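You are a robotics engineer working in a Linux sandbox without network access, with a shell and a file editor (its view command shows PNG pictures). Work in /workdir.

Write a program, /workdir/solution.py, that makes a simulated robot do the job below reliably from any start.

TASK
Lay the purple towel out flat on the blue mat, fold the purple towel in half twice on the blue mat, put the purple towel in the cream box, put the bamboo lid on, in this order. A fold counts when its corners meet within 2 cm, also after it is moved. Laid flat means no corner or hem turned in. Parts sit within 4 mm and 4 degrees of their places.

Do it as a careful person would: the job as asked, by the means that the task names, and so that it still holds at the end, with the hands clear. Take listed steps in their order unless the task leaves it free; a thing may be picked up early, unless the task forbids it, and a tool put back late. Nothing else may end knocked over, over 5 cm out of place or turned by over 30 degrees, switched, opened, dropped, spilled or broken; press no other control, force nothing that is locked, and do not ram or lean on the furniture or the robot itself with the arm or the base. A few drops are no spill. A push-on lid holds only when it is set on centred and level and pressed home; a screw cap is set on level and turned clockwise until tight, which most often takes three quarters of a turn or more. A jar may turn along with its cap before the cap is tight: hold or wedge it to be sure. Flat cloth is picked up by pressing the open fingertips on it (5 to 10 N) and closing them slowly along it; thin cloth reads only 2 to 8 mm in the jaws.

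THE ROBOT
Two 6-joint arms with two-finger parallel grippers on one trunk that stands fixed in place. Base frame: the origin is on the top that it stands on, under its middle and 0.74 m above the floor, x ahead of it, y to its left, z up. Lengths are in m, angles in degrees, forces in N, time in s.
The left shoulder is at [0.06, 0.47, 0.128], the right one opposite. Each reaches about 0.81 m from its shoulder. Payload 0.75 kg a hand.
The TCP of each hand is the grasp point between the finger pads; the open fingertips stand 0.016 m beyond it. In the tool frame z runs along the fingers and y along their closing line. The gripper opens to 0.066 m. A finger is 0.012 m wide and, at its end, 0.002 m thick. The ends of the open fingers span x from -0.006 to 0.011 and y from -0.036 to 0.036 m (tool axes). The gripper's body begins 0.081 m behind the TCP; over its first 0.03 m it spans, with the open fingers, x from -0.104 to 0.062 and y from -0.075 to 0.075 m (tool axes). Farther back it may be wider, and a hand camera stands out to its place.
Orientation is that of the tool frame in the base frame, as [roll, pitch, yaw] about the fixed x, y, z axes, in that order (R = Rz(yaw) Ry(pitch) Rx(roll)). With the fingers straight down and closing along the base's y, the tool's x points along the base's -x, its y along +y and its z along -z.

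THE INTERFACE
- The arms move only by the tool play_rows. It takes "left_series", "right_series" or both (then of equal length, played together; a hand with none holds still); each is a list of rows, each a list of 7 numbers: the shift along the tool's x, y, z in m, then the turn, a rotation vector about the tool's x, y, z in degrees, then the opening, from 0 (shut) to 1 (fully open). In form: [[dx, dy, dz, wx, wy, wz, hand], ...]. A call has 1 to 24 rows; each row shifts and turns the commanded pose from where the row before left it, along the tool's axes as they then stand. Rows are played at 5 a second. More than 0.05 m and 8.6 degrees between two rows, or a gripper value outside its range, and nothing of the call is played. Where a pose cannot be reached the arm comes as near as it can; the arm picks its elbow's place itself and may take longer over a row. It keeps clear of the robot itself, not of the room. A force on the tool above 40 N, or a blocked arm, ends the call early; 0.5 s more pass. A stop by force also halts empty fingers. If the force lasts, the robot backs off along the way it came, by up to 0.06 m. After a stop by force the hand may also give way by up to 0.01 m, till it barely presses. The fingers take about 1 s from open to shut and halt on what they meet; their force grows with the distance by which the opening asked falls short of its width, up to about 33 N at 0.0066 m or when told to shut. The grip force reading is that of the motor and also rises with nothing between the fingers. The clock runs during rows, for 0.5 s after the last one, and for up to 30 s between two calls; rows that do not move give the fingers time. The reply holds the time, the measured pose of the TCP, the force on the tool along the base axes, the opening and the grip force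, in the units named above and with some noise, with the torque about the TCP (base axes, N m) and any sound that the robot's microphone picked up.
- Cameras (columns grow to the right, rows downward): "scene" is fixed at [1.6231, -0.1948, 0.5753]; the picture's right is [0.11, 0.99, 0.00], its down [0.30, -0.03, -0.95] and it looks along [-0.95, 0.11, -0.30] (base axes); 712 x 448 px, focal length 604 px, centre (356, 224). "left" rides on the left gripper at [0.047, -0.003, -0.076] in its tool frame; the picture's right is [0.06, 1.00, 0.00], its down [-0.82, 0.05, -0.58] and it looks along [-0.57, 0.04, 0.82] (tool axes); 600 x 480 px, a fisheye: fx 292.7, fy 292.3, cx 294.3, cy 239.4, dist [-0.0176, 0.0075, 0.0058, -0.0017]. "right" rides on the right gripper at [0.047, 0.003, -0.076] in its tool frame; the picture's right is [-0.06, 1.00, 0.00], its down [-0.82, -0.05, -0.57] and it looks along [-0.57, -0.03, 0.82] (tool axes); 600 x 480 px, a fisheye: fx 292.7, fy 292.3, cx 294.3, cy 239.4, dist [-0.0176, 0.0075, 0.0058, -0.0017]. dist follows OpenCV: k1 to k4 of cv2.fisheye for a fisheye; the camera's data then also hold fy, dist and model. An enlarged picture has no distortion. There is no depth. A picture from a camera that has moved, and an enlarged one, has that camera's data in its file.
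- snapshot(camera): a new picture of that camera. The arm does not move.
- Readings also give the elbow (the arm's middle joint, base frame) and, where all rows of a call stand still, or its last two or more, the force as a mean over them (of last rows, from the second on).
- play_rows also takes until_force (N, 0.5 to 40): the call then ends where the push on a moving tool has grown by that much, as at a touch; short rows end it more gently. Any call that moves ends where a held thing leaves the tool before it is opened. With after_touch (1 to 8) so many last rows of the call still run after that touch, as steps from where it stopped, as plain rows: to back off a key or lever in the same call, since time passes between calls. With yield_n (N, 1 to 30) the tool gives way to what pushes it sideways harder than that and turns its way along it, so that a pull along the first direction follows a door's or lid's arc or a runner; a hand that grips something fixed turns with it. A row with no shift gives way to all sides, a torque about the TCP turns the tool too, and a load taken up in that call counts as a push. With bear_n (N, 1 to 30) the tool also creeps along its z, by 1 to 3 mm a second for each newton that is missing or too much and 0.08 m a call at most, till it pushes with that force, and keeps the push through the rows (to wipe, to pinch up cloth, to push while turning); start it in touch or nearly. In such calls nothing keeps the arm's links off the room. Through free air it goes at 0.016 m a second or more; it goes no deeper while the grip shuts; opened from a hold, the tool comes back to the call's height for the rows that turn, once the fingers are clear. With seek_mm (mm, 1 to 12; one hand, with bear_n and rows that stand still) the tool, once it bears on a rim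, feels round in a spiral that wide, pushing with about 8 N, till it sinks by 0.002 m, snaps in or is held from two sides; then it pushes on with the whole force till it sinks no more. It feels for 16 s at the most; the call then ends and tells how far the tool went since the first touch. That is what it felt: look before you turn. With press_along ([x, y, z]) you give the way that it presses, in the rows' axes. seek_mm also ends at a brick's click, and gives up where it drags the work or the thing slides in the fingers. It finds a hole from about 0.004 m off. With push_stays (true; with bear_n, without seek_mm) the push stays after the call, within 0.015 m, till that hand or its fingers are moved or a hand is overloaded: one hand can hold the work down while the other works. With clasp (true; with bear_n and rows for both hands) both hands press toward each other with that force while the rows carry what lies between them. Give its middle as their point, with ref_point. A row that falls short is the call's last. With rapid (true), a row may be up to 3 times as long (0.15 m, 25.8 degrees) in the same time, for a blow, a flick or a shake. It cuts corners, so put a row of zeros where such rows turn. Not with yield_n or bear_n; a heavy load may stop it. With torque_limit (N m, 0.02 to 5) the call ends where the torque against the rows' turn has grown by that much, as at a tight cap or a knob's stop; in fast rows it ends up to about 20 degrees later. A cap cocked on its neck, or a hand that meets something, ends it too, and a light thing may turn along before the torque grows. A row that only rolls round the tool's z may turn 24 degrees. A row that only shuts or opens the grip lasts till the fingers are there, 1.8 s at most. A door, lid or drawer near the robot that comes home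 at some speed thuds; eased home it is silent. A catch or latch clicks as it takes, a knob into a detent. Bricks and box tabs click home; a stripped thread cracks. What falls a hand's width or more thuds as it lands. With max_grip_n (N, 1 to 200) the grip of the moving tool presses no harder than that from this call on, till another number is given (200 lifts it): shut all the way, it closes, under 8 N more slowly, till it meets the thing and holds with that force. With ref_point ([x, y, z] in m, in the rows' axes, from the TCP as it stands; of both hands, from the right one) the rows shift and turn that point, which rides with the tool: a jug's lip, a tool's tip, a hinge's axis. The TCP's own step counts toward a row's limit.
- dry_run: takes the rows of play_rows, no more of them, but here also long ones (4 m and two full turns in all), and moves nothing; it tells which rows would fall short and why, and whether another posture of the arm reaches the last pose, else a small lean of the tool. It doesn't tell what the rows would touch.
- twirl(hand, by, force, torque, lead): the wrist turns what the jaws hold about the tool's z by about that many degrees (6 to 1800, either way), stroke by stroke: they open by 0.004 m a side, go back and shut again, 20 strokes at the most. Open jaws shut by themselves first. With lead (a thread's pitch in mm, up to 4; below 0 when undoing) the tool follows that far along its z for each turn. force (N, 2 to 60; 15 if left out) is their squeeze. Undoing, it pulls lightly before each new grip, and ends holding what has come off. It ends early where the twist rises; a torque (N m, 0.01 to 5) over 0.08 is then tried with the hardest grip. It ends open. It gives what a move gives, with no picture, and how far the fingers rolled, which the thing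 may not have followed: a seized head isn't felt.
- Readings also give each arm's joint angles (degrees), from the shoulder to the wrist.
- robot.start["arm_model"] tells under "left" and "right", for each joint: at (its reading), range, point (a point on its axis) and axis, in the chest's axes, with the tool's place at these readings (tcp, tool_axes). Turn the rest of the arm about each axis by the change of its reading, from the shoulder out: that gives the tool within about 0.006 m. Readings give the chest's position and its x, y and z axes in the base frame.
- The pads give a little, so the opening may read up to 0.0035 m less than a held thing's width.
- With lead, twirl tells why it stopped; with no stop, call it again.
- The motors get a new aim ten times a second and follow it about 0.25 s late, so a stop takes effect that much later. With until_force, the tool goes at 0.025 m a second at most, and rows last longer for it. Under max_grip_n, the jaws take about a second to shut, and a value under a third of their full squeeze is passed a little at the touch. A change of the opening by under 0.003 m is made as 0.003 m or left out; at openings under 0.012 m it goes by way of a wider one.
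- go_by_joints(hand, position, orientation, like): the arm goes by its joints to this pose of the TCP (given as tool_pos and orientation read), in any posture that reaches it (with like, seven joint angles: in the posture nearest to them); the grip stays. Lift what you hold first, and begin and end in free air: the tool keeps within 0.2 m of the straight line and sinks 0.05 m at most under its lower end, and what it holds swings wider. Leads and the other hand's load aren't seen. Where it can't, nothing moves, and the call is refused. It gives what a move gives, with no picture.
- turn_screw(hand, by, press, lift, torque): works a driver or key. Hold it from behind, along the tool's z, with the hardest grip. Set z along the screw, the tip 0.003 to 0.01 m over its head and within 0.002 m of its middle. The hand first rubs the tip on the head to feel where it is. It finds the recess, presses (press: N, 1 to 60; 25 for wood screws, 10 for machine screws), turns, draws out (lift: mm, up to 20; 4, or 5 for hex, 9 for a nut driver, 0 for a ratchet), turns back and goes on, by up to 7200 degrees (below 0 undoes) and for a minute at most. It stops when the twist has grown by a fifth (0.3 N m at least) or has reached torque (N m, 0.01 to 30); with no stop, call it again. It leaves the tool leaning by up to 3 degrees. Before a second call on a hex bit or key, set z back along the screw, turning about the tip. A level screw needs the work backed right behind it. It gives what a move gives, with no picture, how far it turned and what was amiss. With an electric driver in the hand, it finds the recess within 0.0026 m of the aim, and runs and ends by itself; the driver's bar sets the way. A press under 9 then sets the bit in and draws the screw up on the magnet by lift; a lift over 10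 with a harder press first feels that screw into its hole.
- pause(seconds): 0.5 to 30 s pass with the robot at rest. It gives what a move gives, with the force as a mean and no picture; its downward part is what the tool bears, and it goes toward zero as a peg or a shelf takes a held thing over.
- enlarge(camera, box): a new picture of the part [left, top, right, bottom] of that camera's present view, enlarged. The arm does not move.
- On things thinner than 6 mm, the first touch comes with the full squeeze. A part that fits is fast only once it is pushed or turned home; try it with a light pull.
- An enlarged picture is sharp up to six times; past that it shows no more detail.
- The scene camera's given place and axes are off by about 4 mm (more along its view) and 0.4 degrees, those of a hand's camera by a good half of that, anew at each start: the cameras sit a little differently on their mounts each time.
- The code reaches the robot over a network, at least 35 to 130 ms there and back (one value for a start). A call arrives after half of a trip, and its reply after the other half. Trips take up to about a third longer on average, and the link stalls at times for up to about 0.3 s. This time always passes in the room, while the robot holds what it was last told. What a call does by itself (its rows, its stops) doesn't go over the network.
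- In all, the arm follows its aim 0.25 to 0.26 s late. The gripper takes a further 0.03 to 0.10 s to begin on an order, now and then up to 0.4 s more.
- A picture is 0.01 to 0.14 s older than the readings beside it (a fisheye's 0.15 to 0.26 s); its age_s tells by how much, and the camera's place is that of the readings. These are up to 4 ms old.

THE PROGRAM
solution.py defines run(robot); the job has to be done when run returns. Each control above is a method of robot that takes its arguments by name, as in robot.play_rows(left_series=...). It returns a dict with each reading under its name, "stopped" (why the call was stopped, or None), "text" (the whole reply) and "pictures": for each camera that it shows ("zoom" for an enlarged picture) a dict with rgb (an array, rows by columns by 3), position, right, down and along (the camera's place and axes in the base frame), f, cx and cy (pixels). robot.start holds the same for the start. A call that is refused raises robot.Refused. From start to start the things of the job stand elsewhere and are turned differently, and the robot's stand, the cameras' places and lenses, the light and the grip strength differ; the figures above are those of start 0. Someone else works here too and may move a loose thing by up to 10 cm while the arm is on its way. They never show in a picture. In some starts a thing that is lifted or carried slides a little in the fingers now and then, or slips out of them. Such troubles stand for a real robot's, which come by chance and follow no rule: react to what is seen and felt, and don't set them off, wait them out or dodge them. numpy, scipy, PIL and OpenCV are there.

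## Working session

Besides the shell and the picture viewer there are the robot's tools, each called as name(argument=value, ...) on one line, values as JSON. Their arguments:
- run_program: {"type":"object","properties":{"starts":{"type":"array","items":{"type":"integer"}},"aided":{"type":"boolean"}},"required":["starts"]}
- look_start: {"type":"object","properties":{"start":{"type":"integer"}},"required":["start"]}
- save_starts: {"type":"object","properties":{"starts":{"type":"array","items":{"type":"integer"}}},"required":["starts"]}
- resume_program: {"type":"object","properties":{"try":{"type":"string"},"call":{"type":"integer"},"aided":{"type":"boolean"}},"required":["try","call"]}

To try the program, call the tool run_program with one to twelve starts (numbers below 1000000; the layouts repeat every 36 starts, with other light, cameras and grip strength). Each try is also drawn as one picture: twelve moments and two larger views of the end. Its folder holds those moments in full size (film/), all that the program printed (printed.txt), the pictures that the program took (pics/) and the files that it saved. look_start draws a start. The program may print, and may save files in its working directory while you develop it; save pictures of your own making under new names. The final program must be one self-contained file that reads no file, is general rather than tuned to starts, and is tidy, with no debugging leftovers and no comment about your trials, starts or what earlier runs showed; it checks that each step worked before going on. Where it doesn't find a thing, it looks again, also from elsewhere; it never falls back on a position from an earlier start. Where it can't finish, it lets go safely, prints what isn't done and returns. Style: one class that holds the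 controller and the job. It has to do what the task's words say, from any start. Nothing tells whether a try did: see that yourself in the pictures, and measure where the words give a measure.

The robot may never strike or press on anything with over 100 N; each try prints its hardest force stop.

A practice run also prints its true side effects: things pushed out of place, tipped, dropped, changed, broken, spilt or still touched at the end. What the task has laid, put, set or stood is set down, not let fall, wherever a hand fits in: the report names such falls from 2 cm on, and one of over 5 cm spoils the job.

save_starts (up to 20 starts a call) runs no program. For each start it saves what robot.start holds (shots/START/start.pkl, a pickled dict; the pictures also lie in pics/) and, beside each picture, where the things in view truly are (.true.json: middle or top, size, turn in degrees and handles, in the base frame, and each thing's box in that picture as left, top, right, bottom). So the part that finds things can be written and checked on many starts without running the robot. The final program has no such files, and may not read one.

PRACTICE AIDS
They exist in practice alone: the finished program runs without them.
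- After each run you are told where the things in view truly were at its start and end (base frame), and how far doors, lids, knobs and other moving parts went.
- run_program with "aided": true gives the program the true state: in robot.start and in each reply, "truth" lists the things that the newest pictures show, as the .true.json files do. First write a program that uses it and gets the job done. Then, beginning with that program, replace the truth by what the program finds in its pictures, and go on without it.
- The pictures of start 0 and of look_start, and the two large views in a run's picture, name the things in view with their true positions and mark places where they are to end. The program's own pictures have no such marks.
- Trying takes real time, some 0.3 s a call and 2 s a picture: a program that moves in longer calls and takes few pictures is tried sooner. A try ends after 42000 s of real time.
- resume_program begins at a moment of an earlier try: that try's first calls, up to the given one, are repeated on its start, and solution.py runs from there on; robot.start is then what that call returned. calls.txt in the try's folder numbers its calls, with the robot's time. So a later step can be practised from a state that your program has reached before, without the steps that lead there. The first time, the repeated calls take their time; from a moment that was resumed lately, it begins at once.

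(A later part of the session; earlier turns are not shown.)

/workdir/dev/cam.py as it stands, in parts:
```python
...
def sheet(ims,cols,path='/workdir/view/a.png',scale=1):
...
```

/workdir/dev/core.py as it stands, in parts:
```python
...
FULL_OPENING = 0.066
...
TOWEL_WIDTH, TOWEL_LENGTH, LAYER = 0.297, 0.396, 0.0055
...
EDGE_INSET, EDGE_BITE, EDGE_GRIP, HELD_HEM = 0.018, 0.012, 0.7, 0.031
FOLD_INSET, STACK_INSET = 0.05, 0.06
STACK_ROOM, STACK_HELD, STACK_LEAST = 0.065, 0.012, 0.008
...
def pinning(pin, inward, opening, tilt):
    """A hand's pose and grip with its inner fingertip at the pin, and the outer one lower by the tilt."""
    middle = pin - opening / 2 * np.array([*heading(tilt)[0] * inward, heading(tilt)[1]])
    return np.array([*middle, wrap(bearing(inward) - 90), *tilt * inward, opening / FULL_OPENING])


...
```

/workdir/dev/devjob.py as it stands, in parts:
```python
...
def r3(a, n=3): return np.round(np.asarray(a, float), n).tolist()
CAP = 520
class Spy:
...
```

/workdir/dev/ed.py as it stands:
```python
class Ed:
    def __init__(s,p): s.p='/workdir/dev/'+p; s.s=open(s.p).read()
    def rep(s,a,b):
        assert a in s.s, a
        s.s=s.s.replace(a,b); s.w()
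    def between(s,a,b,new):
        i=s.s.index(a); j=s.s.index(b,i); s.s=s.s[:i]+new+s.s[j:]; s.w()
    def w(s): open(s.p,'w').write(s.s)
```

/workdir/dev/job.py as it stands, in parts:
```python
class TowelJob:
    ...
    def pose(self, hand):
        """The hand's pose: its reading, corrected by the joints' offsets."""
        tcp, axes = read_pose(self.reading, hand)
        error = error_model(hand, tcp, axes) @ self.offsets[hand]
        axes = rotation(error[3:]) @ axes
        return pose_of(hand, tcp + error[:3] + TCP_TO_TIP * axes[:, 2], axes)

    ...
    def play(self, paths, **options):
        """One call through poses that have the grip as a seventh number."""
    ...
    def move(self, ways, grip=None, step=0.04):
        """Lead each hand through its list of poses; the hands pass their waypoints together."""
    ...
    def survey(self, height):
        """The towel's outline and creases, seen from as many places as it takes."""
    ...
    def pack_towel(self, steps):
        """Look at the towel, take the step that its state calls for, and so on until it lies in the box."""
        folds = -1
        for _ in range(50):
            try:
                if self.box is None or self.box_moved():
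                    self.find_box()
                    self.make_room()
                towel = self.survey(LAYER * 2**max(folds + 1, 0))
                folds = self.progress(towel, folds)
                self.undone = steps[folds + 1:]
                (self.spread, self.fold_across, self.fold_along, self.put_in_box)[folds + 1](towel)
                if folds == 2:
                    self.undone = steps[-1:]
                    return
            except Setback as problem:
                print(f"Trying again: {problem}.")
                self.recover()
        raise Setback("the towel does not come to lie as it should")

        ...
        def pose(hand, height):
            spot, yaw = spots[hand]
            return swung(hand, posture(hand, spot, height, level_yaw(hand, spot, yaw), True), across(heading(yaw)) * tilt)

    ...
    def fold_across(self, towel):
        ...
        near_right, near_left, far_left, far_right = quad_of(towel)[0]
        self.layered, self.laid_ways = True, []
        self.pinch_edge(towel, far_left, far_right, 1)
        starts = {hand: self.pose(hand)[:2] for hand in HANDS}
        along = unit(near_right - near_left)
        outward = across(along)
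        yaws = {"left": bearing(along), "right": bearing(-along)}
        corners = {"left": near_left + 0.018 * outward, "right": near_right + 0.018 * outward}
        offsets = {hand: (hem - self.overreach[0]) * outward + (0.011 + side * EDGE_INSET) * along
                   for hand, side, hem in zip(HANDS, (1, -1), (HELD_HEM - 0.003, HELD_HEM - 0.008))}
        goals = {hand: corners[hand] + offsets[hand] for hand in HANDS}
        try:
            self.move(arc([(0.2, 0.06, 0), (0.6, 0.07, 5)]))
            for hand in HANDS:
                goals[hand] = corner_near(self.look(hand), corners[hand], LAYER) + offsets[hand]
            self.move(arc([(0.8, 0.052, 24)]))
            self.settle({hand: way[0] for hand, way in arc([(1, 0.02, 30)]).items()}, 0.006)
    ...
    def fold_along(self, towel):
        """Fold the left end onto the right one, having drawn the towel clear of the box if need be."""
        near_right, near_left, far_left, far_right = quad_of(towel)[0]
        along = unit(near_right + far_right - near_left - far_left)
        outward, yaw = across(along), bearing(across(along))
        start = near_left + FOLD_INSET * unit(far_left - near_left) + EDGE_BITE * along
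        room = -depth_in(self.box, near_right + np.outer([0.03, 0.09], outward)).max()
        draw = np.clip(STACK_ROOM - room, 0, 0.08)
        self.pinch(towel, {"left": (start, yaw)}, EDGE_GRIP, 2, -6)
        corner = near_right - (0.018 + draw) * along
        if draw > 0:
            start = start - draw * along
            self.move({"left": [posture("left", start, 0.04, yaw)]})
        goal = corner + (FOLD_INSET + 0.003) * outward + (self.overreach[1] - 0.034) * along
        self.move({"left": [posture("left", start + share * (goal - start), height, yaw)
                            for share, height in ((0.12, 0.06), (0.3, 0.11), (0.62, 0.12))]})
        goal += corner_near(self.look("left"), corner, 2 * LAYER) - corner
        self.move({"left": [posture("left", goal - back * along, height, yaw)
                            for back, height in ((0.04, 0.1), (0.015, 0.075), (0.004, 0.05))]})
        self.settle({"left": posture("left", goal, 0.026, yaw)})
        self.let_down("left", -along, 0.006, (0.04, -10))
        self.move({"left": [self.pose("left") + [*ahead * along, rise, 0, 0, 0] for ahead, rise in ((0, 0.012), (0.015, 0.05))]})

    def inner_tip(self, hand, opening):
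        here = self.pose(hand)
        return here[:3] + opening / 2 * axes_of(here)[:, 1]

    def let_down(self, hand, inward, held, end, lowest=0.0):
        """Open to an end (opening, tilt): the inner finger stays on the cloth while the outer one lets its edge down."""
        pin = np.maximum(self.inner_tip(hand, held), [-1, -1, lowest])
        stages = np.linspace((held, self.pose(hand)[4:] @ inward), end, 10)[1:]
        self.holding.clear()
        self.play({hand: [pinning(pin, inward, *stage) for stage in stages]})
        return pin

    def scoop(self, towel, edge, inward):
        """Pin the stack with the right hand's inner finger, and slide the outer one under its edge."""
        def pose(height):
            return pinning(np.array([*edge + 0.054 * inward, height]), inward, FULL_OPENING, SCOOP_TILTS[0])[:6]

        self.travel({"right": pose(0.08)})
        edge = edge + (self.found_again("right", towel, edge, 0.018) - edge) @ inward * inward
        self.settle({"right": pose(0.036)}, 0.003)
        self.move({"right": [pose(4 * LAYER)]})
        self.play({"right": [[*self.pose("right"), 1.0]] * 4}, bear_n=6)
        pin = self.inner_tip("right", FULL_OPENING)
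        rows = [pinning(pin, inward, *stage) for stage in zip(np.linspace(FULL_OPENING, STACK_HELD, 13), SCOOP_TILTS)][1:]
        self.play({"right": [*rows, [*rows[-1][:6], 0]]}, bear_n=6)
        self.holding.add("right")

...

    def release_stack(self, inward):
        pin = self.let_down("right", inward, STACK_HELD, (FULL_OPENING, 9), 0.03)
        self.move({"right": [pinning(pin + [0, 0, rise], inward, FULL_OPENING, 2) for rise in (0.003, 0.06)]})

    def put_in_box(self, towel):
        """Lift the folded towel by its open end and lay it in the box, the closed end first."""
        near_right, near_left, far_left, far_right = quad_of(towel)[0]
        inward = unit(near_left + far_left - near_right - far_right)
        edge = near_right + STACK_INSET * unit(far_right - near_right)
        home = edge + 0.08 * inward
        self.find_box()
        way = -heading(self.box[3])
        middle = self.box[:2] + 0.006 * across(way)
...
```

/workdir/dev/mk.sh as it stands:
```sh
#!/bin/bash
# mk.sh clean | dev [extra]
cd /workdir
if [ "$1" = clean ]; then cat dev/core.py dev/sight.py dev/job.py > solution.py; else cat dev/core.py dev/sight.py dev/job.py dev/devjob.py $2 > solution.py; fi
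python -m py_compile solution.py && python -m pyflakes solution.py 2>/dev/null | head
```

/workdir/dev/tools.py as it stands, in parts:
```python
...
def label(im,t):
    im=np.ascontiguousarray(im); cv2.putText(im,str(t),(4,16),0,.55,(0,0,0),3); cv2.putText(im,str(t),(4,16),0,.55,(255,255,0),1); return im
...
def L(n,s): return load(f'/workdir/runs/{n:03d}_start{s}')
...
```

```bash
cd /workdir/dev; cat > e2.py <<'EOF'
from ed import Ed
j = Ed('job.py')
j.rep('self.survey(LAYER * 2**max(folds + 1, 0))', 'self.survey(LAYER * 2**min(folds + 1, 2))')
j.rep('(0.011 + side * EDGE_INSET) * along', '(0.0125 + side * EDGE_INSET) * along')
j.rep('goal = corner + (FOLD_INSET + 0.003) * outward + (self.overreach[1] - 0.034) * along', 'goal = corner + FOLD_INSET * outward + (self.overreach[1] - 0.034) * along')
j.between('    def let_down(self', '    def scoop(self', '''    def let_down(self, hand, inward, held, end, **options):
        """Open to an end (opening, tilt): the inner finger stays on the cloth while the outer one lets its edge down."""
        pin = self.inner_tip(hand, held)
        stages = np.linspace((held, self.pose(hand)[4:] @ inward), end, 11)[1:]
        self.holding.clear()
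        self.play({hand: [pinning(pin, inward, *stage) for stage in stages]}, **options)

''')
j.between('    def release_stack(self', '    def put_in_box(self', '''    def release_stack(self, inward):
        """Let go with the inner finger pressing on the layers, so that the outer one does not drag them apart."""
        self.play({"right": [[*self.pose("right"), 0]] * 6}, bear_n=5)
        self.let_down("right", inward, STACK_HELD, (FULL_OPENING, 7), bear_n=5)
        pin = self.inner_tip("right", FULL_OPENING)
        self.move({"right": [pinning(pin + [0, 0, rise], inward, FULL_OPENING, 2) for rise in (0.012, 0.06)]})

''')
EOF
python e2.py; grep -n "let_down" job.py; ./mk.sh dev; sed -i 's/^CAP = 520/CAP = 430/' devjob.py; ./mk.sh dev
```

```text
565:        self.let_down("left", -along, 0.006, (0.04, -10))
572:    def let_down(self, hand, inward, held, end, **options):
602:        self.let_down("right", inward, STACK_HELD, (FULL_OPENING, 7), bear_n=5)
```

```bash
cd /workdir/dev; cat > e3.py <<'EOF'
from ed import Ed
j = Ed('job.py')
j.rep('''self.play({"right": [[*self.pose("right"), 0]] * 6}, bear_n=5)''', '''self.play({"right": [[*self.pose("right"), STACK_HELD / FULL_OPENING]] * 5}, bear_n=5)''')
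j.rep('for rise in (0.012, 0.06)]', 'for rise in (0.003, 0.06)]')
EOF
python e3.py; ./mk.sh dev
```

```text
(no output)
```

run_program(starts=[40,41,42,43], aided=true)

```text
start 40: the program ran to its end; ended at 432 s after 288 calls; force stops 0; side effects: none; picture: runs/059_start40/film.png
truly, at the start (base frame, m): purple towel middle [0.405, 0.376, 0.025], its own corners [[0.391, 0.3, 0.003], [0.507, 0.388, 0.012], [0.3, 0.451, 0.003], [0.422, 0.284, 0.046]], 21% lying open; blue mat top [0.385, 0.055, 0.0], turned 90.0 degrees; cream box top [0.357, -0.284, 0.005], turned 78.0 degrees; cream box middle [0.357, -0.284, 0.028], turned 78.0 degrees; bamboo lid middle [0.386, -0.536, 0.017], turned 90.0 degrees; mirror pan middle [0.319, 0.25, -0.172], turned 90.0 degrees; lamp cover board middle [0.245, 0.25, -0.187], turned 90.0 degrees; tube lamp body middle [0.245, -0.055, -0.144], turned 90.0 degrees
truly, at the end (base frame, m): purple towel middle [0.313, 0.124, 0.01], its own corners [[0.272, 0.151, 0.003], [0.494, 0.28, 0.024], [0.214, 0.255, 0.009], [0.255, -0.121, 0.003]], 46% lying open; blue mat top [0.385, 0.055, 0.0], turned 90.0 degrees; cream box top [0.357, -0.284, 0.005], turned 78.0 degrees; cream box middle [0.357, -0.284, 0.028], turned 78.0 degrees; bamboo lid middle [0.386, -0.536, 0.017], turned 90.0 degrees; tube lamp body middle [0.245, -0.055, -0.144], turned 90.0 degrees; plug-in lamp tube middle [0.292, -0.3, -0.177], turned 90.0 degrees; plug-in lamp tube middle [0.292, -0.355, -0.177], turned 90.0 degrees; lamp tube board middle [0.245, -0.36, -0.183], turned 90.0 degrees; dust extractor housing middle [0.242, -0.055, -0.318], turned 90.0 degrees; plug-in lamp tube middle [0.292, -0.41, -0.177],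 turned 90.0 degrees; mirror pan middle [0.319, 0.25, -0.172], turned 90.0 degrees; lamp cover board middle [0.245, 0.25, -0.187], turned 90.0 degrees; plug-in lamp tube middle [0.292, -0.465, -0.177], turned 90.0 degrees
Trying again: the towel did not hang by a corner.
Trying again: the load slipped out of the fingers.
Traceback (most recent call last):
  File "solution.py", line 1412, in picture
    v = super().picture(camera)
  File "solution.py", line 806, in picture
    self.reading, self.just_moved = self.robot.pause(seconds=0.5), False
                                    ~~~~~~~~~~~~~~~~^^^^^^^^^^^^^
  File "solution.py", line 1387, in f
    if s.t > CAP: raise KeyboardInterrupt('cap')
                  ^^^^^^^^^^^^^^^^^^^^^^^^^^^^^^
KeyboardInterrupt: cap

start 41: the program ran to its end; ended at 284 s after 225 calls; force stops 0; side effects: none; picture: runs/059_start41/film.png
truly, at the start (base frame, m): purple towel middle [0.365, 0.474, 0.026], its own corners [[0.365, 0.393, 0.003], [0.466, 0.501, 0.009], [0.252, 0.519, 0.003], [0.394, 0.384, 0.04]], 23% lying open; blue mat top [0.335, 0.105, 0.0], turned 90.0 degrees; cream box top [0.285, -0.24, 0.005], turned 84.0 degrees; cream box middle [0.285, -0.24, 0.028], turned 84.0 degrees; bamboo lid middle [0.328, -0.482, 0.017], turned 97.0 degrees; tube lamp body middle [0.195, -0.005, -0.144], turned 90.0 degrees
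truly, at the end (base frame, m): purple towel middle [0.221, -0.254, 0.02], its own corners [[0.31, -0.325, 0.013], [0.303, -0.334, 0.018], [0.301, -0.329, 0.027], [0.301, -0.326, 0.008]], 25% lying open; blue mat top [0.335, 0.105, 0.0], turned 90.0 degrees; cream box top [0.231, -0.251, 0.005], turned 83.0 degrees; cream box middle [0.231, -0.251, 0.028], turned 83.0 degrees; bamboo lid middle [0.231, -0.25, 0.065], turned 83.0 degrees; plug-in lamp tube middle [0.243, -0.36, -0.177], turned 90.0 degrees; plug-in lamp tube middle [0.243, -0.305, -0.177], turned 90.0 degrees; plug-in lamp tube middle [0.243, -0.415, -0.177], turned 90.0 degrees; plug-in lamp tube middle [0.243, -0.25, -0.177], turned 90.0 degrees
The job is done.

start 42: the program ran to its end; ended at 398 s after 318 calls; force stops 0; side effects: none; picture: runs/059_start42/film.png
truly, at the start (base frame, m): purple towel middle [0.332, 0.392, 0.022], its own corners [[0.313, 0.317, 0.003], [0.448, 0.384, 0.009], [0.253, 0.474, 0.003], [0.347, 0.303, 0.047]], 31% lying open; blue mat top [0.385, 0.055, 0.0], turned 90.0 degrees; cream box top [0.319, -0.274, 0.005], turned 109.0 degrees; cream box middle [0.319, -0.274, 0.028], turned 109.0 degrees; bamboo lid middle [0.366, -0.528, 0.017], turned 89.0 degrees
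truly, at the end (base frame, m): purple towel middle [0.306, -0.287, 0.019], its own corners [[0.412, -0.304, 0.015], [0.416, -0.326, 0.008], [0.409, -0.334, 0.024], [0.417, -0.313, 0.011]], 26% lying open; blue mat top [0.385, 0.055, 0.0], turned 90.0 degrees; cream box top [0.322, -0.286, 0.005], turned 108.0 degrees; cream box middle [0.322, -0.286, 0.028], turned 108.0 degrees; bamboo lid middle [0.369, -0.526, 0.017], turned 88.0 degrees
Trying again: the box was moved.
Trying again: the box was moved.
Trying again: the box was moved.
Trying again: the box was moved.
Trying again: the box was moved.
Stopped: the lid does not go on.
Not done: put the lid on.

start 43: the program ran to its end; ended at 302 s after 224 calls; force stops 0; side effects: none; picture: runs/059_start43/film.png
truly, at the start (base frame, m): purple towel middle [0.429, 0.405, 0.026], its own corners [[0.432, 0.324, 0.003], [0.522, 0.451, 0.006], [0.3, 0.444, 0.003], [0.474, 0.323, 0.044]], 22% lying open; blue mat top [0.385, 0.055, 0.0], turned 90.0 degrees; cream box top [0.325, -0.252, 0.005], turned 84.0 degrees; cream box middle [0.325, -0.252, 0.028], turned 84.0 degrees; bamboo lid middle [0.355, -0.535, 0.017], turned 88.0 degrees
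truly, at the end (base frame, m): purple towel middle [0.328, -0.271, 0.019], its own corners [[0.41, -0.343, 0.016], [0.416, -0.348, 0.019], [0.408, -0.346, 0.036], [0.421, -0.335, 0.008]], 25% lying open; blue mat top [0.385, 0.055, 0.0], turned 90.0 degrees; cream box top [0.333, -0.269, 0.005], turned 86.0 degrees; cream box middle [0.333, -0.269, 0.028], turned 86.0 degrees; bamboo lid middle [0.333, -0.269, 0.065], turned 86.0 degrees
The job is done.
```

```bash
cd /workdir/dev; cat sum.sh; for s in 40 41 42 43; do echo "=== $s"; grep -E "^STEP (hang|take|lay|shake|fold|put|scoop|release|make_room|recover|grip|work)|PROGRESS|MEET|GAP|SETBACK|INBOX|MOVED|END" ../runs/059_start$s/log.txt | cut -c1-250; done
```

```text
#!/bin/bash
for d in /workdir/runs/$(printf %03d $1)_start${2:-*}; do echo "== $d"; grep -E "^STEP (hang|take_tail|lay|fold|put|shake|make_room)|SETBACK|PRINT|END|Error|Traceback|REFUSED" $d/log.txt | sed -E 's/STEP (\w+) at #([0-9]+) t([0-9]+).*/\1#\2/' | cut -c1-110 | tr '\n' ' '; echo; done
=== 40
STEP make_room at #12 t10.8 v6
  PROGRESS (-1,) -> -1 quad [[0.41, 0.249], [0.313, 0.501], [0.399, 0.495], [0.512, 0.386]] sides [0.27, 0.086, 0.158, 0.171] area 0.024 unseen 0 creases 1031 flaws [1.5, 1.6, 2.2, 0.9]
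STEP hang_by_tip at #22 t20.3 v10
STEP take_tail at #33 t41.0 v12
STEP lay_by_diagonal at #45 t59.8 v14
  MOVED? False [([0.357, -0.284, 0.028], 78.0)]
  PROGRESS (-1,) -> -1 quad [[0.231, 0.031], [0.254, 0.198], [0.452, 0.34], [0.451, -0.127]] sides [0.168, 0.244, 0.467, 0.271] area 0.0597 unseen 0 creases 914 flaws [2.0, 2.2, 0.6, 0.4]
STEP lay_out at #57 t74.9 v18
  MOVED? False [([0.357, -0.284, 0.028], 78.0)]
  PROGRESS (-1,) -> 0 quad [[0.219, -0.107], [0.235, 0.272], [0.526, 0.264], [0.504, -0.125]] sides [0.38, 0.29, 0.389, 0.286] area 0.1111 unseen 0 creases 0 flaws [0.6, 0.4, 0.6, 0.5]
STEP fold_across at #76 t103.1 v24
  MOVED? False [([0.357, -0.284, 0.028], 78.0)]
  GAP [-1.2, 15.4] 15.5
  GAP [-1.2, -5.6] 5.7
  MEET True 1 sides [0.399, 0.14, 0.389, 0.136] [0.0, 0.0] corners [[0.218, -0.13, 0.018], [0.24, 0.263, 0.012], [0.243, 0.28, 0.003], [0.215, -0.117, 0.005]] open 0.52
  PROGRESS (0,) -> 1 quad [[0.227, -0.125], [0.252, 0.273], [0.392, 0.266], [0.363, -0.122]] sides [0.399, 0.14, 0.389, 0.136] area 0.0562 unseen 0 creases 243 flaws [0.6, 0.4, 0.7, 0.5]
STEP fold_along at #104 t139.2 v34
  MOVED? False [([0.357, -0.284, 0.028], 78.0)]
  GAP [3.3, 20.4] 20.6
  MEET False 2 sides [0.191, 0.139, 0.19, 0.138] [0.0, np.float64(0.006)] corners [[0.209, -0.082, 0.01], [0.208, -0.076, 0.016], [0.22, -0.066, 0.025], [0.209, -0.073, 0.004]] open 0.26
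  PROGRESS (1,) -> -1 quad [[0.217, -0.07], [0.236, 0.12], [0.374, 0.106], [0.354, -0.083]] sides [0.191, 0.139, 0.19, 0.138] area 0.0268 unseen 0 creases 184 flaws [0.3, 1.0, 2.8, 1.3, 0.4]
STEP shake_out at #132 t175.3 v41
  MOVED? False [([0.357, -0.284, 0.028], 78.0)]
  PROGRESS (-1,) -> -1 quad [[0.15, -0.047], [0.256, 0.085], [0.501, 0.01], [0.385, -0.076]] sides [0.169, 0.257, 0.144, 0.237] area 0.0343 unseen 0 creases 347 flaws [2.1, 4.1, 2.6, 2.0, 2.2]
STEP hang_by_tip at #146 t201.9 v45
SETBACK in hang_by_tip: the towel did not hang by a corner
SETBACK in spread: the towel did not hang by a corner
STEP recover at #161 t226.7 v47
  MOVED? False [([0.357, -0.284, 0.028], 78.0)]
  PROGRESS (-1,) -> -1 quad [[0.203, 0.222], [0.221, 0.429], [0.346, 0.388], [0.326, 0.185]] sides [0.208, 0.132, 0.203, 0.129] area 0.0335 unseen 0 creases 403 flaws [1.8, 2.5, 1.6, 0.9, 1.8]
STEP shake_out at #168 t234.6 v50
SETBACK in shake_out: the load slipped out of the fingers
SETBACK in spread: the load slipped out of the fingers
STEP recover at #171 t252.0 v50
  MOVED? False [([0.357, -0.284, 0.028], 78.0)]
  PROGRESS (-1,) -> -1 quad [[0.204, 0.22], [0.22, 0.428], [0.349, 0.386], [0.327, 0.186]] sides [0.208, 0.136, 0.202, 0.127] area 0.0336 unseen 0 creases 417 flaws [1.9, 2.3, 1.6, 1.1, 1.8]
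STEP hang_by_tip at #178 t260.4 v53
STEP take_tail at #190 t283.2 v55
STEP lay_by_diagonal at #201 t297.7 v57
  MOVED? False [([0.357, -0.284, 0.028], 78.0)]
  PROGRESS (-1,) -> -1 quad [[0.23, 0.024], [0.242, 0.176], [0.461, 0.341], [0.421, -0.132]] sides [0.152, 0.275, 0.475, 0.247] area 0.0605 unseen 0 creases 533 flaws [0.5, 1.3, 2.7, 0.5]
STEP lay_out at #213 t312.9 v61
  MOVED? False [([0.357, -0.284, 0.028], 78.0)]
  PROGRESS (-1,) -> -1 quad [[0.248, -0.104], [0.249, 0.256], [0.514, 0.274], [0.264, -0.108]] sides [0.359, 0.267, 0.457, 0.016] area 0.0513 unseen 0 creases 362 flaws [3.9, 2.1, 0.7]
STEP hang_by_tip at #232 t345.2 v67
STEP take_tail at #243 t365.1 v69
STEP lay_by_diagonal at #255 t380.6 v71
  MOVED? False [([0.357, -0.284, 0.028], 78.0)]
  PROGRESS (-1,) -> -1 quad [[0.214, 0.021], [0.225, 0.172], [0.444, 0.332], [0.463, -0.123]] sides [0.152, 0.271, 0.455, 0.287] area 0.0646 unseen 0 creases 414 flaws [0.4, 2.4, 2.2, 0.7]
STEP lay_out at #267 t396.0 v75
  MOVED? False [([0.357, -0.284, 0.028], 78.0)]
  PROGRESS (-1,) -> -1 quad [[0.251, -0.098], [0.233, 0.262], [0.509, 0.279], [0.264, -0.113]] sides [0.36, 0.277, 0.463, 0.02] area 0.0523 unseen 0 creases 340 flaws [5.2, 2.2, 0.6]
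STEP hang_by_tip at #286 t425.0 v81
END 432.1
=== 41
STEP make_room at #12 t10.0 v6
  PROGRESS (-1,) -> -1 quad [[0.389, 0.348], [0.252, 0.561], [0.344, 0.584], [0.474, 0.499]] sides [0.253, 0.095, 0.155, 0.173] area 0.0252 unseen 15 creases 949 flaws [1.7, 2.2, 1.1, 2.3, 1.5]
STEP hang_by_tip at #28 t24.6 v12
STEP take_tail at #39 t44.6 v14
STEP lay_by_diagonal at #51 t59.0 v16
  MOVED? False [([0.285, -0.24, 0.028], 84.0)]
  PROGRESS (-1,) -> -1 quad [[0.299, 0.029], [0.247, 0.241], [0.461, 0.369], [0.469, -0.077]] sides [0.219, 0.249, 0.446, 0.201] area 0.0604 unseen 0 creases 371 flaws [0.3, 1.9, 2.3, 0.6]
STEP lay_out at #63 t73.0 v20
  MOVED? False [([0.285, -0.24, 0.028], 84.0)]
  PROGRESS (-1,) -> -1 quad [[0.227, -0.073], [0.207, 0.323], [0.489, 0.275], [0.422, -0.105]] sides [0.397, 0.286, 0.386, 0.198] area 0.1028 unseen 0 creases 36 flaws [1.7, 0.5, 0.8, 0.4]
STEP lay_out at #83 t101.7 v26
  MOVED? True [([0.225, -0.251, 0.028], 84.0)]
STEP make_room at #104 t135.7 v32
  PROGRESS (-1,) -> 0 quad [[0.204, -0.079], [0.197, 0.312], [0.482, 0.308], [0.491, -0.077]] sides [0.391, 0.286, 0.385, 0.287] area 0.1129 unseen 0 creases 0 flaws [0.5, 0.5, 0.8, 0.3]
STEP fold_across at #109 t139.8 v35
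  MOVED? False [([0.225, -0.251, 0.028], 84.0)]
  GAP [-2.9, 11.6] 11.9
  GAP [-2.5, -4.0] 4.7
  MEET True 1 sides [0.392, 0.14, 0.389, 0.142] [0.0, 0.0] corners [[0.197, -0.084, 0.019], [0.204, 0.311, 0.016], [0.206, 0.322, 0.004], [0.199, -0.074, 0.009]] open 0.52
  PROGRESS (0,) -> 1 quad [[0.207, -0.083], [0.215, 0.309], [0.356, 0.31], [0.348, -0.079]] sides [0.392, 0.14, 0.389, 0.142] area 0.0563 unseen 0 creases 163 flaws [0.4, 0.3, 0.8, 0.6]
STEP fold_along at #139 t171.0 v45
  MOVED? False [([0.225, -0.251, 0.028], 84.0)]
  GAP [-1.2, 7.2] 7.3
  MEET True 2 sides [0.194, 0.143, 0.19, 0.142] [0.0, 0.0] corners [[0.187, -0.051, 0.009], [0.189, -0.06, 0.014], [0.19, -0.054, 0.024], [0.191, -0.043, 0.003]] open 0.27
  PROGRESS (1,) -> 2 quad [[0.199, -0.058], [0.203, 0.136], [0.346, 0.132], [0.341, -0.058]] sides [0.194, 0.143, 0.19, 0.142] area 0.0282 unseen 0 creases 63 flaws [0.6, 0.4, 0.5, 0.3]
STEP put_in_box at #165 t203.5 v52
STEP scoop at #169 t207.2 v54
  MOVED? False [([0.225, -0.251, 0.028], 84.0)]
  MOVED? False [([0.225, -0.251, 0.028], 84.0)]
STEP release_stack at #186 t232.9 v57
  GAP [-5.5, 13.6] 14.7
  MEET True 2 sides [0.146, 0.183, 0.138, 0.187] [0.0, 0.0] corners [[0.306, -0.326, 0.013], [0.298, -0.334, 0.018], [0.296, -0.329, 0.027], [0.297, -0.326, 0.008]] open 0.25
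  INBOX corners [[0.306, -0.326, 0.013], [0.298, -0.334, 0.018], [0.296, -0.329, 0.027], [0.297, -0.326, 0.008]] open 0.25
STEP put_lid_on at #196 t248.0 v60
STEP grip_knob at #206 t260.4 v64
  MOVED? False [([0.228, -0.251, 0.028], 84.0)]
STEP work_in at #218 t272.8 v67
STEP recover at #224 t281.5 v68
END 283.8
=== 42
STEP make_room at #12 t10.5 v6
  PROGRESS (-1,) -> -1 quad [[0.327, 0.266], [0.218, 0.405], [0.271, 0.536], [0.447, 0.387]] sides [0.177, 0.141, 0.23, 0.17] area 0.0344 unseen 0 creases 1106 flaws [1.8, 3.2, 2.4, 0.5]
STEP hang_by_tip at #26 t28.9 v11
STEP take_tail at #39 t50.0 v13
STEP lay_by_diagonal at #50 t63.8 v15
  MOVED? False [([0.322, -0.286, 0.028], 108.0)]
  PROGRESS (-1,) -> -1 quad [[0.236, 0.009], [0.241, 0.182], [0.437, 0.323], [0.459, -0.119]] sides [0.173, 0.241, 0.442, 0.256] area 0.0572 unseen 0 creases 917 flaws [2.3, 1.9, 3.1, 0.6, 0.3]
STEP lay_out at #62 t78.2 v19
  MOVED? False [([0.322, -0.286, 0.028], 108.0)]
  PROGRESS (-1,) -> -1 quad [[0.207, -0.109], [0.235, 0.269], [0.524, 0.248], [0.481, -0.136]] sides [0.379, 0.289, 0.387, 0.275] area 0.11 unseen 0 creases 0 flaws [0.6, 0.4, 0.4, 0.4]
STEP lay_out at #83 t107.4 v25
  MOVED? False [([0.322, -0.286, 0.028], 108.0)]
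  PROGRESS (-1,) -> 0 quad [[0.212, -0.124], [0.213, 0.266], [0.503, 0.263], [0.503, -0.124]] sides [0.39, 0.29, 0.386, 0.291] area 0.1142 unseen 0 creases 0 flaws [0.3, 0.3, 0.6, 0.3]
STEP fold_across at #104 t135.2 v31
  MOVED? False [([0.322, -0.286, 0.028], 108.0)]
  GAP [-2.7, 14.4] 14.6
  GAP [-1.3, -5.2] 5.4
  MEET True 1 sides [0.397, 0.14, 0.391, 0.132] [0.0, 0.0] corners [[0.226, -0.139, 0.021], [0.224, 0.257, 0.017], [0.226, 0.27, 0.004], [0.222, -0.129, 0.007]] open 0.52
  PROGRESS (0,) -> 1 quad [[0.233, -0.136], [0.231, 0.261], [0.37, 0.263], [0.365, -0.128]] sides [0.397, 0.14, 0.391, 0.132] area 0.0559 unseen 0 creases 190 flaws [0.5, 0.5, 0.6, 0.4]
STEP fold_along at #134 t166.6 v41
  MOVED? False [([0.322, -0.286, 0.028], 108.0)]
  GAP [2.6, 10.9] 11.2
  MEET True 2 sides [0.193, 0.144, 0.187, 0.142] [0.0, 0.0] corners [[0.213, -0.095, 0.009], [0.206, -0.102, 0.013], [0.216, -0.093, 0.024], [0.214, -0.087, 0.003]] open 0.27
  PROGRESS (1,) -> 2 quad [[0.211, -0.094], [0.218, 0.099], [0.362, 0.094], [0.353, -0.092]] sides [0.193, 0.144, 0.187, 0.142] area 0.0278 unseen 0 creases 118 flaws [0.6, 0.6, 0.7, 0.3]
STEP put_in_box at #162 t200.7 v48
STEP scoop at #166 t204.4 v50
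  MOVED? False [([0.322, -0.286, 0.028], 108.0)]
  MOVED? False [([0.322, -0.286, 0.028], 108.0)]
STEP release_stack at #183 t231.5 v53
  GAP [-8.4, 15.9] 18.0
  MEET True 2 sides [0.146, 0.182, 0.138, 0.179] [0.0, 0.0] corners [[0.412, -0.304, 0.015], [0.416, -0.326, 0.008], [0.409, -0.334, 0.024], [0.417, -0.313, 0.011]] open 0.26
  INBOX corners [[0.412, -0.304, 0.015], [0.416, -0.326, 0.008], [0.409, -0.334, 0.024], [0.417, -0.313, 0.011]] open 0.26
STEP put_lid_on at #193 t246.7 v56
STEP grip_knob at #206 t261.9 v61
  MOVED? True [([0.322, -0.286, 0.028], 108.0)]
SETBACK in put_lid_on: the box was moved
STEP recover at #215 t271.6 v64
STEP put_lid_back at #215 t271.6 v64
STEP put_lid_on at #220 t279.9 v64
STEP grip_knob at #230 t290.6 v68
  MOVED? True [([0.322, -0.286, 0.028], 108.0)]
SETBACK in put_lid_on: the box was moved
STEP recover at #239 t300.8 v71
STEP put_lid_back at #239 t300.8 v71
STEP put_lid_on at #244 t309.3 v71
STEP grip_knob at #254 t320.1 v75
  MOVED? True [([0.322, -0.286, 0.028], 108.0)]
SETBACK in put_lid_on: the box was moved
STEP recover at #265 t331.8 v78
STEP put_lid_back at #265 t331.8 v78
STEP put_lid_on at #270 t339.6 v78
STEP grip_knob at #280 t350.5 v82
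  MOVED? True [([0.322, -0.286, 0.028], 108.0)]
SETBACK in put_lid_on: the box was moved
STEP recover at #289 t360.2 v85
STEP put_lid_back at #289 t360.2 v85
STEP put_lid_on at #294 t368.8 v85
STEP grip_knob at #304 t379.4 v89
  MOVED? True [([0.322, -0.286, 0.028], 108.0)]
SETBACK in put_lid_on: the box was moved
STEP recover at #313 t389.4 v92
STEP put_lid_back at #313 t389.4 v92
STEP recover at #318 t397.9 v92
END 397.9
=== 43
STEP make_room at #12 t10.4 v6
  PROGRESS (-1,) -> -1 quad [[0.462, 0.282], [0.296, 0.468], [0.355, 0.507], [0.524, 0.449]] sides [0.249, 0.071, 0.178, 0.178] area 0.023 unseen 0 creases 835 flaws [3.3, 1.8, 3.2, 2.8]
STEP hang_by_tip at #26 t31.5 v11
STEP take_tail at #37 t54.6 v13
STEP lay_by_diagonal at #49 t70.5 v15
  MOVED? False [([0.325, -0.271, 0.028], 86.0)]
  PROGRESS (-1,) -> -1 quad [[0.39, -0.133], [0.343, 0.274], [0.439, 0.327], [0.43, -0.12]] sides [0.41, 0.109, 0.446, 0.042] area 0.056 unseen 0 creases 449 flaws [0.3, 1.1, 1.8, 1.0, 2.8, 0.5]
STEP lay_out at #61 t86.2 v19
  MOVED? False [([0.325, -0.271, 0.028], 86.0)]
  PROGRESS (-1,) -> -1 quad [[0.231, -0.111], [0.237, 0.263], [0.52, 0.27], [0.517, -0.122]] sides [0.374, 0.283, 0.392, 0.286] area 0.1096 unseen 0 creases 0 flaws [0.3, 0.3, 0.3, 0.4]
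STEP lay_out at #80 t114.0 v25
  MOVED? False [([0.325, -0.271, 0.028], 86.0)]
  PROGRESS (-1,) -> 0 quad [[0.218, -0.127], [0.217, 0.265], [0.505, 0.262], [0.507, -0.126]] sides [0.392, 0.289, 0.388, 0.29] area 0.1144 unseen 0 creases 0 flaws [0.3, 0.4, 0.7, 0.3]
STEP fold_across at #100 t142.5 v31
  MOVED? False [([0.325, -0.271, 0.028], 86.0)]
  GAP [-3.3, 12.7] 13.1
  GAP [-1.2, -5.7] 5.8
  MEET True 1 sides [0.404, 0.139, 0.388, 0.136] [0.0, 0.0] corners [[0.23, -0.138, 0.018], [0.229, 0.258, 0.017], [0.23, 0.27, 0.009], [0.226, -0.128, 0.004]] open 0.52
  PROGRESS (0,) -> 1 quad [[0.236, -0.138], [0.238, 0.265], [0.377, 0.262], [0.372, -0.126]] sides [0.404, 0.139, 0.388, 0.136] area 0.0563 unseen 0 creases 215 flaws [0.6, 0.7, 0.6, 0.4]
STEP fold_along at #130 t174.7 v41
  MOVED? False [([0.325, -0.271, 0.028], 86.0)]
  GAP [-1.9, 11.0] 11.1
  MEET True 2 sides [0.193, 0.143, 0.186, 0.14] [0.0, 0.0] corners [[0.212, -0.086, 0.009], [0.211, -0.091, 0.014], [0.213, -0.081, 0.025], [0.211, -0.078, 0.003]] open 0.27
  PROGRESS (1,) -> 2 quad [[0.217, -0.085], [0.224, 0.107], [0.367, 0.099], [0.357, -0.087]] sides [0.193, 0.143, 0.186, 0.14] area 0.0273 unseen 0 creases 61 flaws [0.5, 0.4, 0.6, 0.3]
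STEP put_in_box at #163 t217.9 v49
STEP scoop at #167 t221.7 v51
  MOVED? False [([0.325, -0.271, 0.028], 86.0)]
  MOVED? False [([0.325, -0.271, 0.028], 86.0)]
STEP release_stack at #185 t248.2 v54
  GAP [1.3, 13.1] 13.2
  MEET True 2 sides [0.145, 0.184, 0.135, 0.181] [0.0, 0.0] corners [[0.41, -0.344, 0.016], [0.415, -0.349, 0.019], [0.408, -0.346, 0.036], [0.42, -0.335, 0.008]] open 0.25
  INBOX corners [[0.41, -0.344, 0.016], [0.415, -0.349, 0.019], [0.408, -0.346, 0.036], [0.42, -0.335, 0.008]] open 0.25
STEP put_lid_on at #195 t263.8 v57
STEP grip_knob at #205 t276.9 v61
  MOVED? False [([0.332, -0.269, 0.028], 86.0)]
STEP work_in at #217 t290.4 v64
STEP recover at #223 t300.2 v65
END 302.4
```

```bash
cd /workdir/dev; python t_rel.py 59; python t_fold.py 59 put_in_box 42 | cut -c1-200; python t_fold.py 59 release_stack | cut -c1-200; python - <<'EOF'
exec(open('/workdir/dev/tools.py').read())
V,C=L(59,42); V1,_=L(59,41); V3,_=L(59,43)
ims=[label(V[i]['rgb'].copy(),f'42 v{i}') for i in (53,55)]+[label(V1[59]['rgb'].copy(),'41'),label(V3[56]['rgb'].copy(),'43')]
sheet(ims,2)
EOF
```

```text
-- 59 41 169
176 o66.0 tilt 19 tip[260 -38 12] bottom-tip(in,side,z)[-7 68 -9] rel[[-8 4 6] [-17 2 11] [-11 1 21]] spread 17
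177 o15.2 tilt 28 tip[262 -6 9] bottom-tip(in,side,z)[-29 57 -3] rel[[-7 0 4] [-11 -7 7] [0 3 35]] spread 15
179 o14.6 tilt 41 tip[262 69 243] bottom-tip(in,side,z)[-26 55 -16] rel[[-4 5 4] [-7 0 8] [1 14 30]] spread 16
186 o8.7 tilt 21 tip[266 -266 28] bottom-tip(in,side,z)[-28 39 -17] rel[[-8 -9 5] [-3 -2 12] [6 13 41]] spread 26
187 o13.3 tilt 20 tip[266 -266 23] bottom-tip(in,side,z)[-30 42 -13] rel[[-9 -11 4] [-4 -2 11] [6 11 42]] spread 26
188 o66.0 tilt 9 tip[285 -267 12] bottom-tip(in,side,z)[-12 46 -1] rel[[-8 -2 4] [-1 8 12] [3 -1 35]] spread 12
189 o65.7 tilt 2 tip[284 -272 69] bottom-tip(in,side,z)[-19 52 -61] rel[[-9 -1 5] [-2 8 10] [1 3 19]] spread 11
-- 59 42 166
173 o66.0 tilt 19 tip[272 -74 12] bottom-tip(in,side,z)[-15 57 -9] rel[[-8 1 6] [-15 7 10] [-6 -2 21]] spread 17
174 o11.7 tilt 28 tip[278 -47 10] bottom-tip(in,side,z)[-35 45 3] rel[[-4 -3 8] [-10 1 12] [20 7 43]] spread 30
176 o10.7 tilt 35 tip[279 31 247] bottom-tip(in,side,z)[-30 47 -7] rel[[1 5 6] [-5 9 10] [22 12 44]] spread 27
184 o12.5 tilt 20 tip[355 -282 22] bottom-tip(in,side,z)[-39 31 5] rel[[4 -7 8] [-3 6 1] [20 24 32]] spread 35
185 o66.0 tilt 8 tip[375 -277 13] bottom-tip(in,side,z)[-13 38 19] rel[[4 -5 10] [-3 11 9] [20 17 26]] spread 28
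186 o66.0 tilt 3 tip[373 -280 63] bottom-tip(in,side,z)[-32 44 -52] rel[[2 -10 4] [5 12 -3] [14 18 12]] spread 30
-- 59 43 167
175 o66.0 tilt 19 tip[282 -65 12] bottom-tip(in,side,z)[-17 70 -9] rel[[-8 -1 6] [-13 -1 11] [-3 -2 22]] spread 13
176 o12.0 tilt 29 tip[290 -33 12] bottom-tip(in,side,z)[-38 49 -9] rel[[-3 -4 7] [-8 -4 17] [12 15 46]] spread 28
178 o11.2 tilt 37 tip[284 39 245] bottom-tip(in,side,z)[-29 49 -28] rel[[-1 6 14] [-6 9 20] [12 25 57]] spread 28
186 o13.7 tilt 20 tip[366 -283 26] bottom-tip(in,side,z)[-42 38 -1] rel[[7 9 8] [2 8 12] [23 16 52]] spread 28
187 o66.0 tilt 8 tip[383 -281 11] bottom-tip(in,side,z)[-34 42 -1] rel[[8 10 9] [2 14 13] [9 13 32]] spread 16
188 o65.7 tilt 3 tip[382 -286 62] bottom-tip(in,side,z)[-42 46 -54] rel[[9 10 8] [4 14 11] [11 12 28]] spread 16
-- 59 42 put_in_box 162
163 r[311, -289, 304] o65.8 [[213 -95 9] [206 -102 13] [216 -93 24] [214 -87 3]]
167 r[268, -70, 68] o65.8 [[213 -95 9] [206 -102 13] [216 -93 24] [214 -87 3]]
170 r[270, -72, 38] o65.8 [[213 -95 9] [206 -102 13] [216 -93 24] [214 -87 3]]
171 r[270, -73, 25] o65.8 [[213 -95 8] [206 -102 13] [216 -93 24] [214 -87 3]]
172 r[270, -73, 12] o65.8 [[213 -95 9] [206 -102 13] [216 -93 24] [214 -87 3]]
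173 r[270, -73, 12] o66.0 [[213 -95 9] [206 -102 13] [216 -93 24] [214 -87 3]]
174 r[276, -46, 10] o11.7 [[234 -83 21] [230 -89 25] [225 -59 56] [231 -79 13]]
175 r[267, -41, 37] o10.9 [[217 -69 52] [213 -75 58] [214 -43 80] [212 -61 40]]
176 r[278, 31, 247] o10.7 [[227 2 246] [223 -4 250] [220 23 284] [232 1 240]]
177 r[247, -314, 184] o8.6 [[290 -329 188] [302 -333 183] [279 -368 216] [297 -333 178]]
180 r[308, -294, 98] o8.6 [[350 -308 102] [363 -311 97] [340 -349 130] [358 -308 92]]
183 r[356, -280, 31] o8.6 [[399 -296 40] [411 -303 34] [390 -330 63] [405 -299 29]]
184 r[353, -281, 22] o12.5 [[396 -295 35] [407 -305 28] [390 -329 59] [402 -300 27]]
185 r[374, -276, 13] o66.0 [[395 -305 42] [406 -319 41] [386 -331 58] [400 -309 32]]
186 r[372, -279, 63] o66.0 [[412 -304 15] [416 -326 8] [409 -334 23] [417 -313 11]]
187 r[306, -290, 311] o66.0 [[412 -304 15] [416 -326 8] [409 -334 24] [417 -313 11]]
191 r[413, -292, 129] o66.0 [[412 -304 15] [416 -326 8] [409 -334 24] [417 -313 11]]
-- 59 41 release_stack 186
187 r[259, -262, 23] o13.3 [[301 -301 14] [295 -309 21] [284 -321 52] [291 -311 10]]
188 r[278, -263, 12] o66.0 [[300 -313 15] [292 -322 23] [289 -313 46] [292 -314 11]]
189 r[277, -268, 69] o65.7 [[306 -326 13] [298 -334 18] [296 -329 27] [297 -326 8]]
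190 r[210, -250, 312] o65.7 [[306 -326 13] [298 -334 18] [296 -329 27] [297 -326 8]]
194 r[310, -296, 121] o65.7 [[306 -326 13] [298 -334 18] [296 -329 27] [297 -326 8]]
-- 59 42 release_stack 183
184 r[353, -281, 22] o12.5 [[396 -295 35] [407 -305 28] [390 -329 59] [402 -300 27]]
185 r[374, -276, 13] o66.0 [[395 -305 42] [406 -319 41] [386 -331 58] [400 -309 32]]
186 r[372, -279, 63] o66.0 [[412 -304 15] [416 -326 8] [409 -334 23] [417 -313 11]]
187 r[306, -290, 311] o66.0 [[412 -304 15] [416 -326 8] [409 -334 24] [417 -313 11]]
191 r[413, -292, 129] o66.0 [[412 -304 15] [416 -326 8] [409 -334 24] [417 -313 11]]
-- 59 43 release_stack 185
186 r[363, -280, 26] o13.7 [[397 -332 33] [402 -332 37] [381 -338 77] [405 -324 25]]
187 r[381, -278, 11] o66.0 [[406 -335 19] [412 -339 23] [405 -337 42] [415 -325 10]]
188 r[379, -283, 62] o65.7 [[410 -344 16] [415 -349 19] [408 -346 36] [420 -335 8]]
189 r[307, -267, 312] o65.7 [[410 -344 16] [415 -349 19] [408 -346 36] [420 -335 8]]
193 r[430, -311, 125] o65.7 [[410 -344 16] [415 -349 19] [408 -346 36] [420 -335 8]]
```

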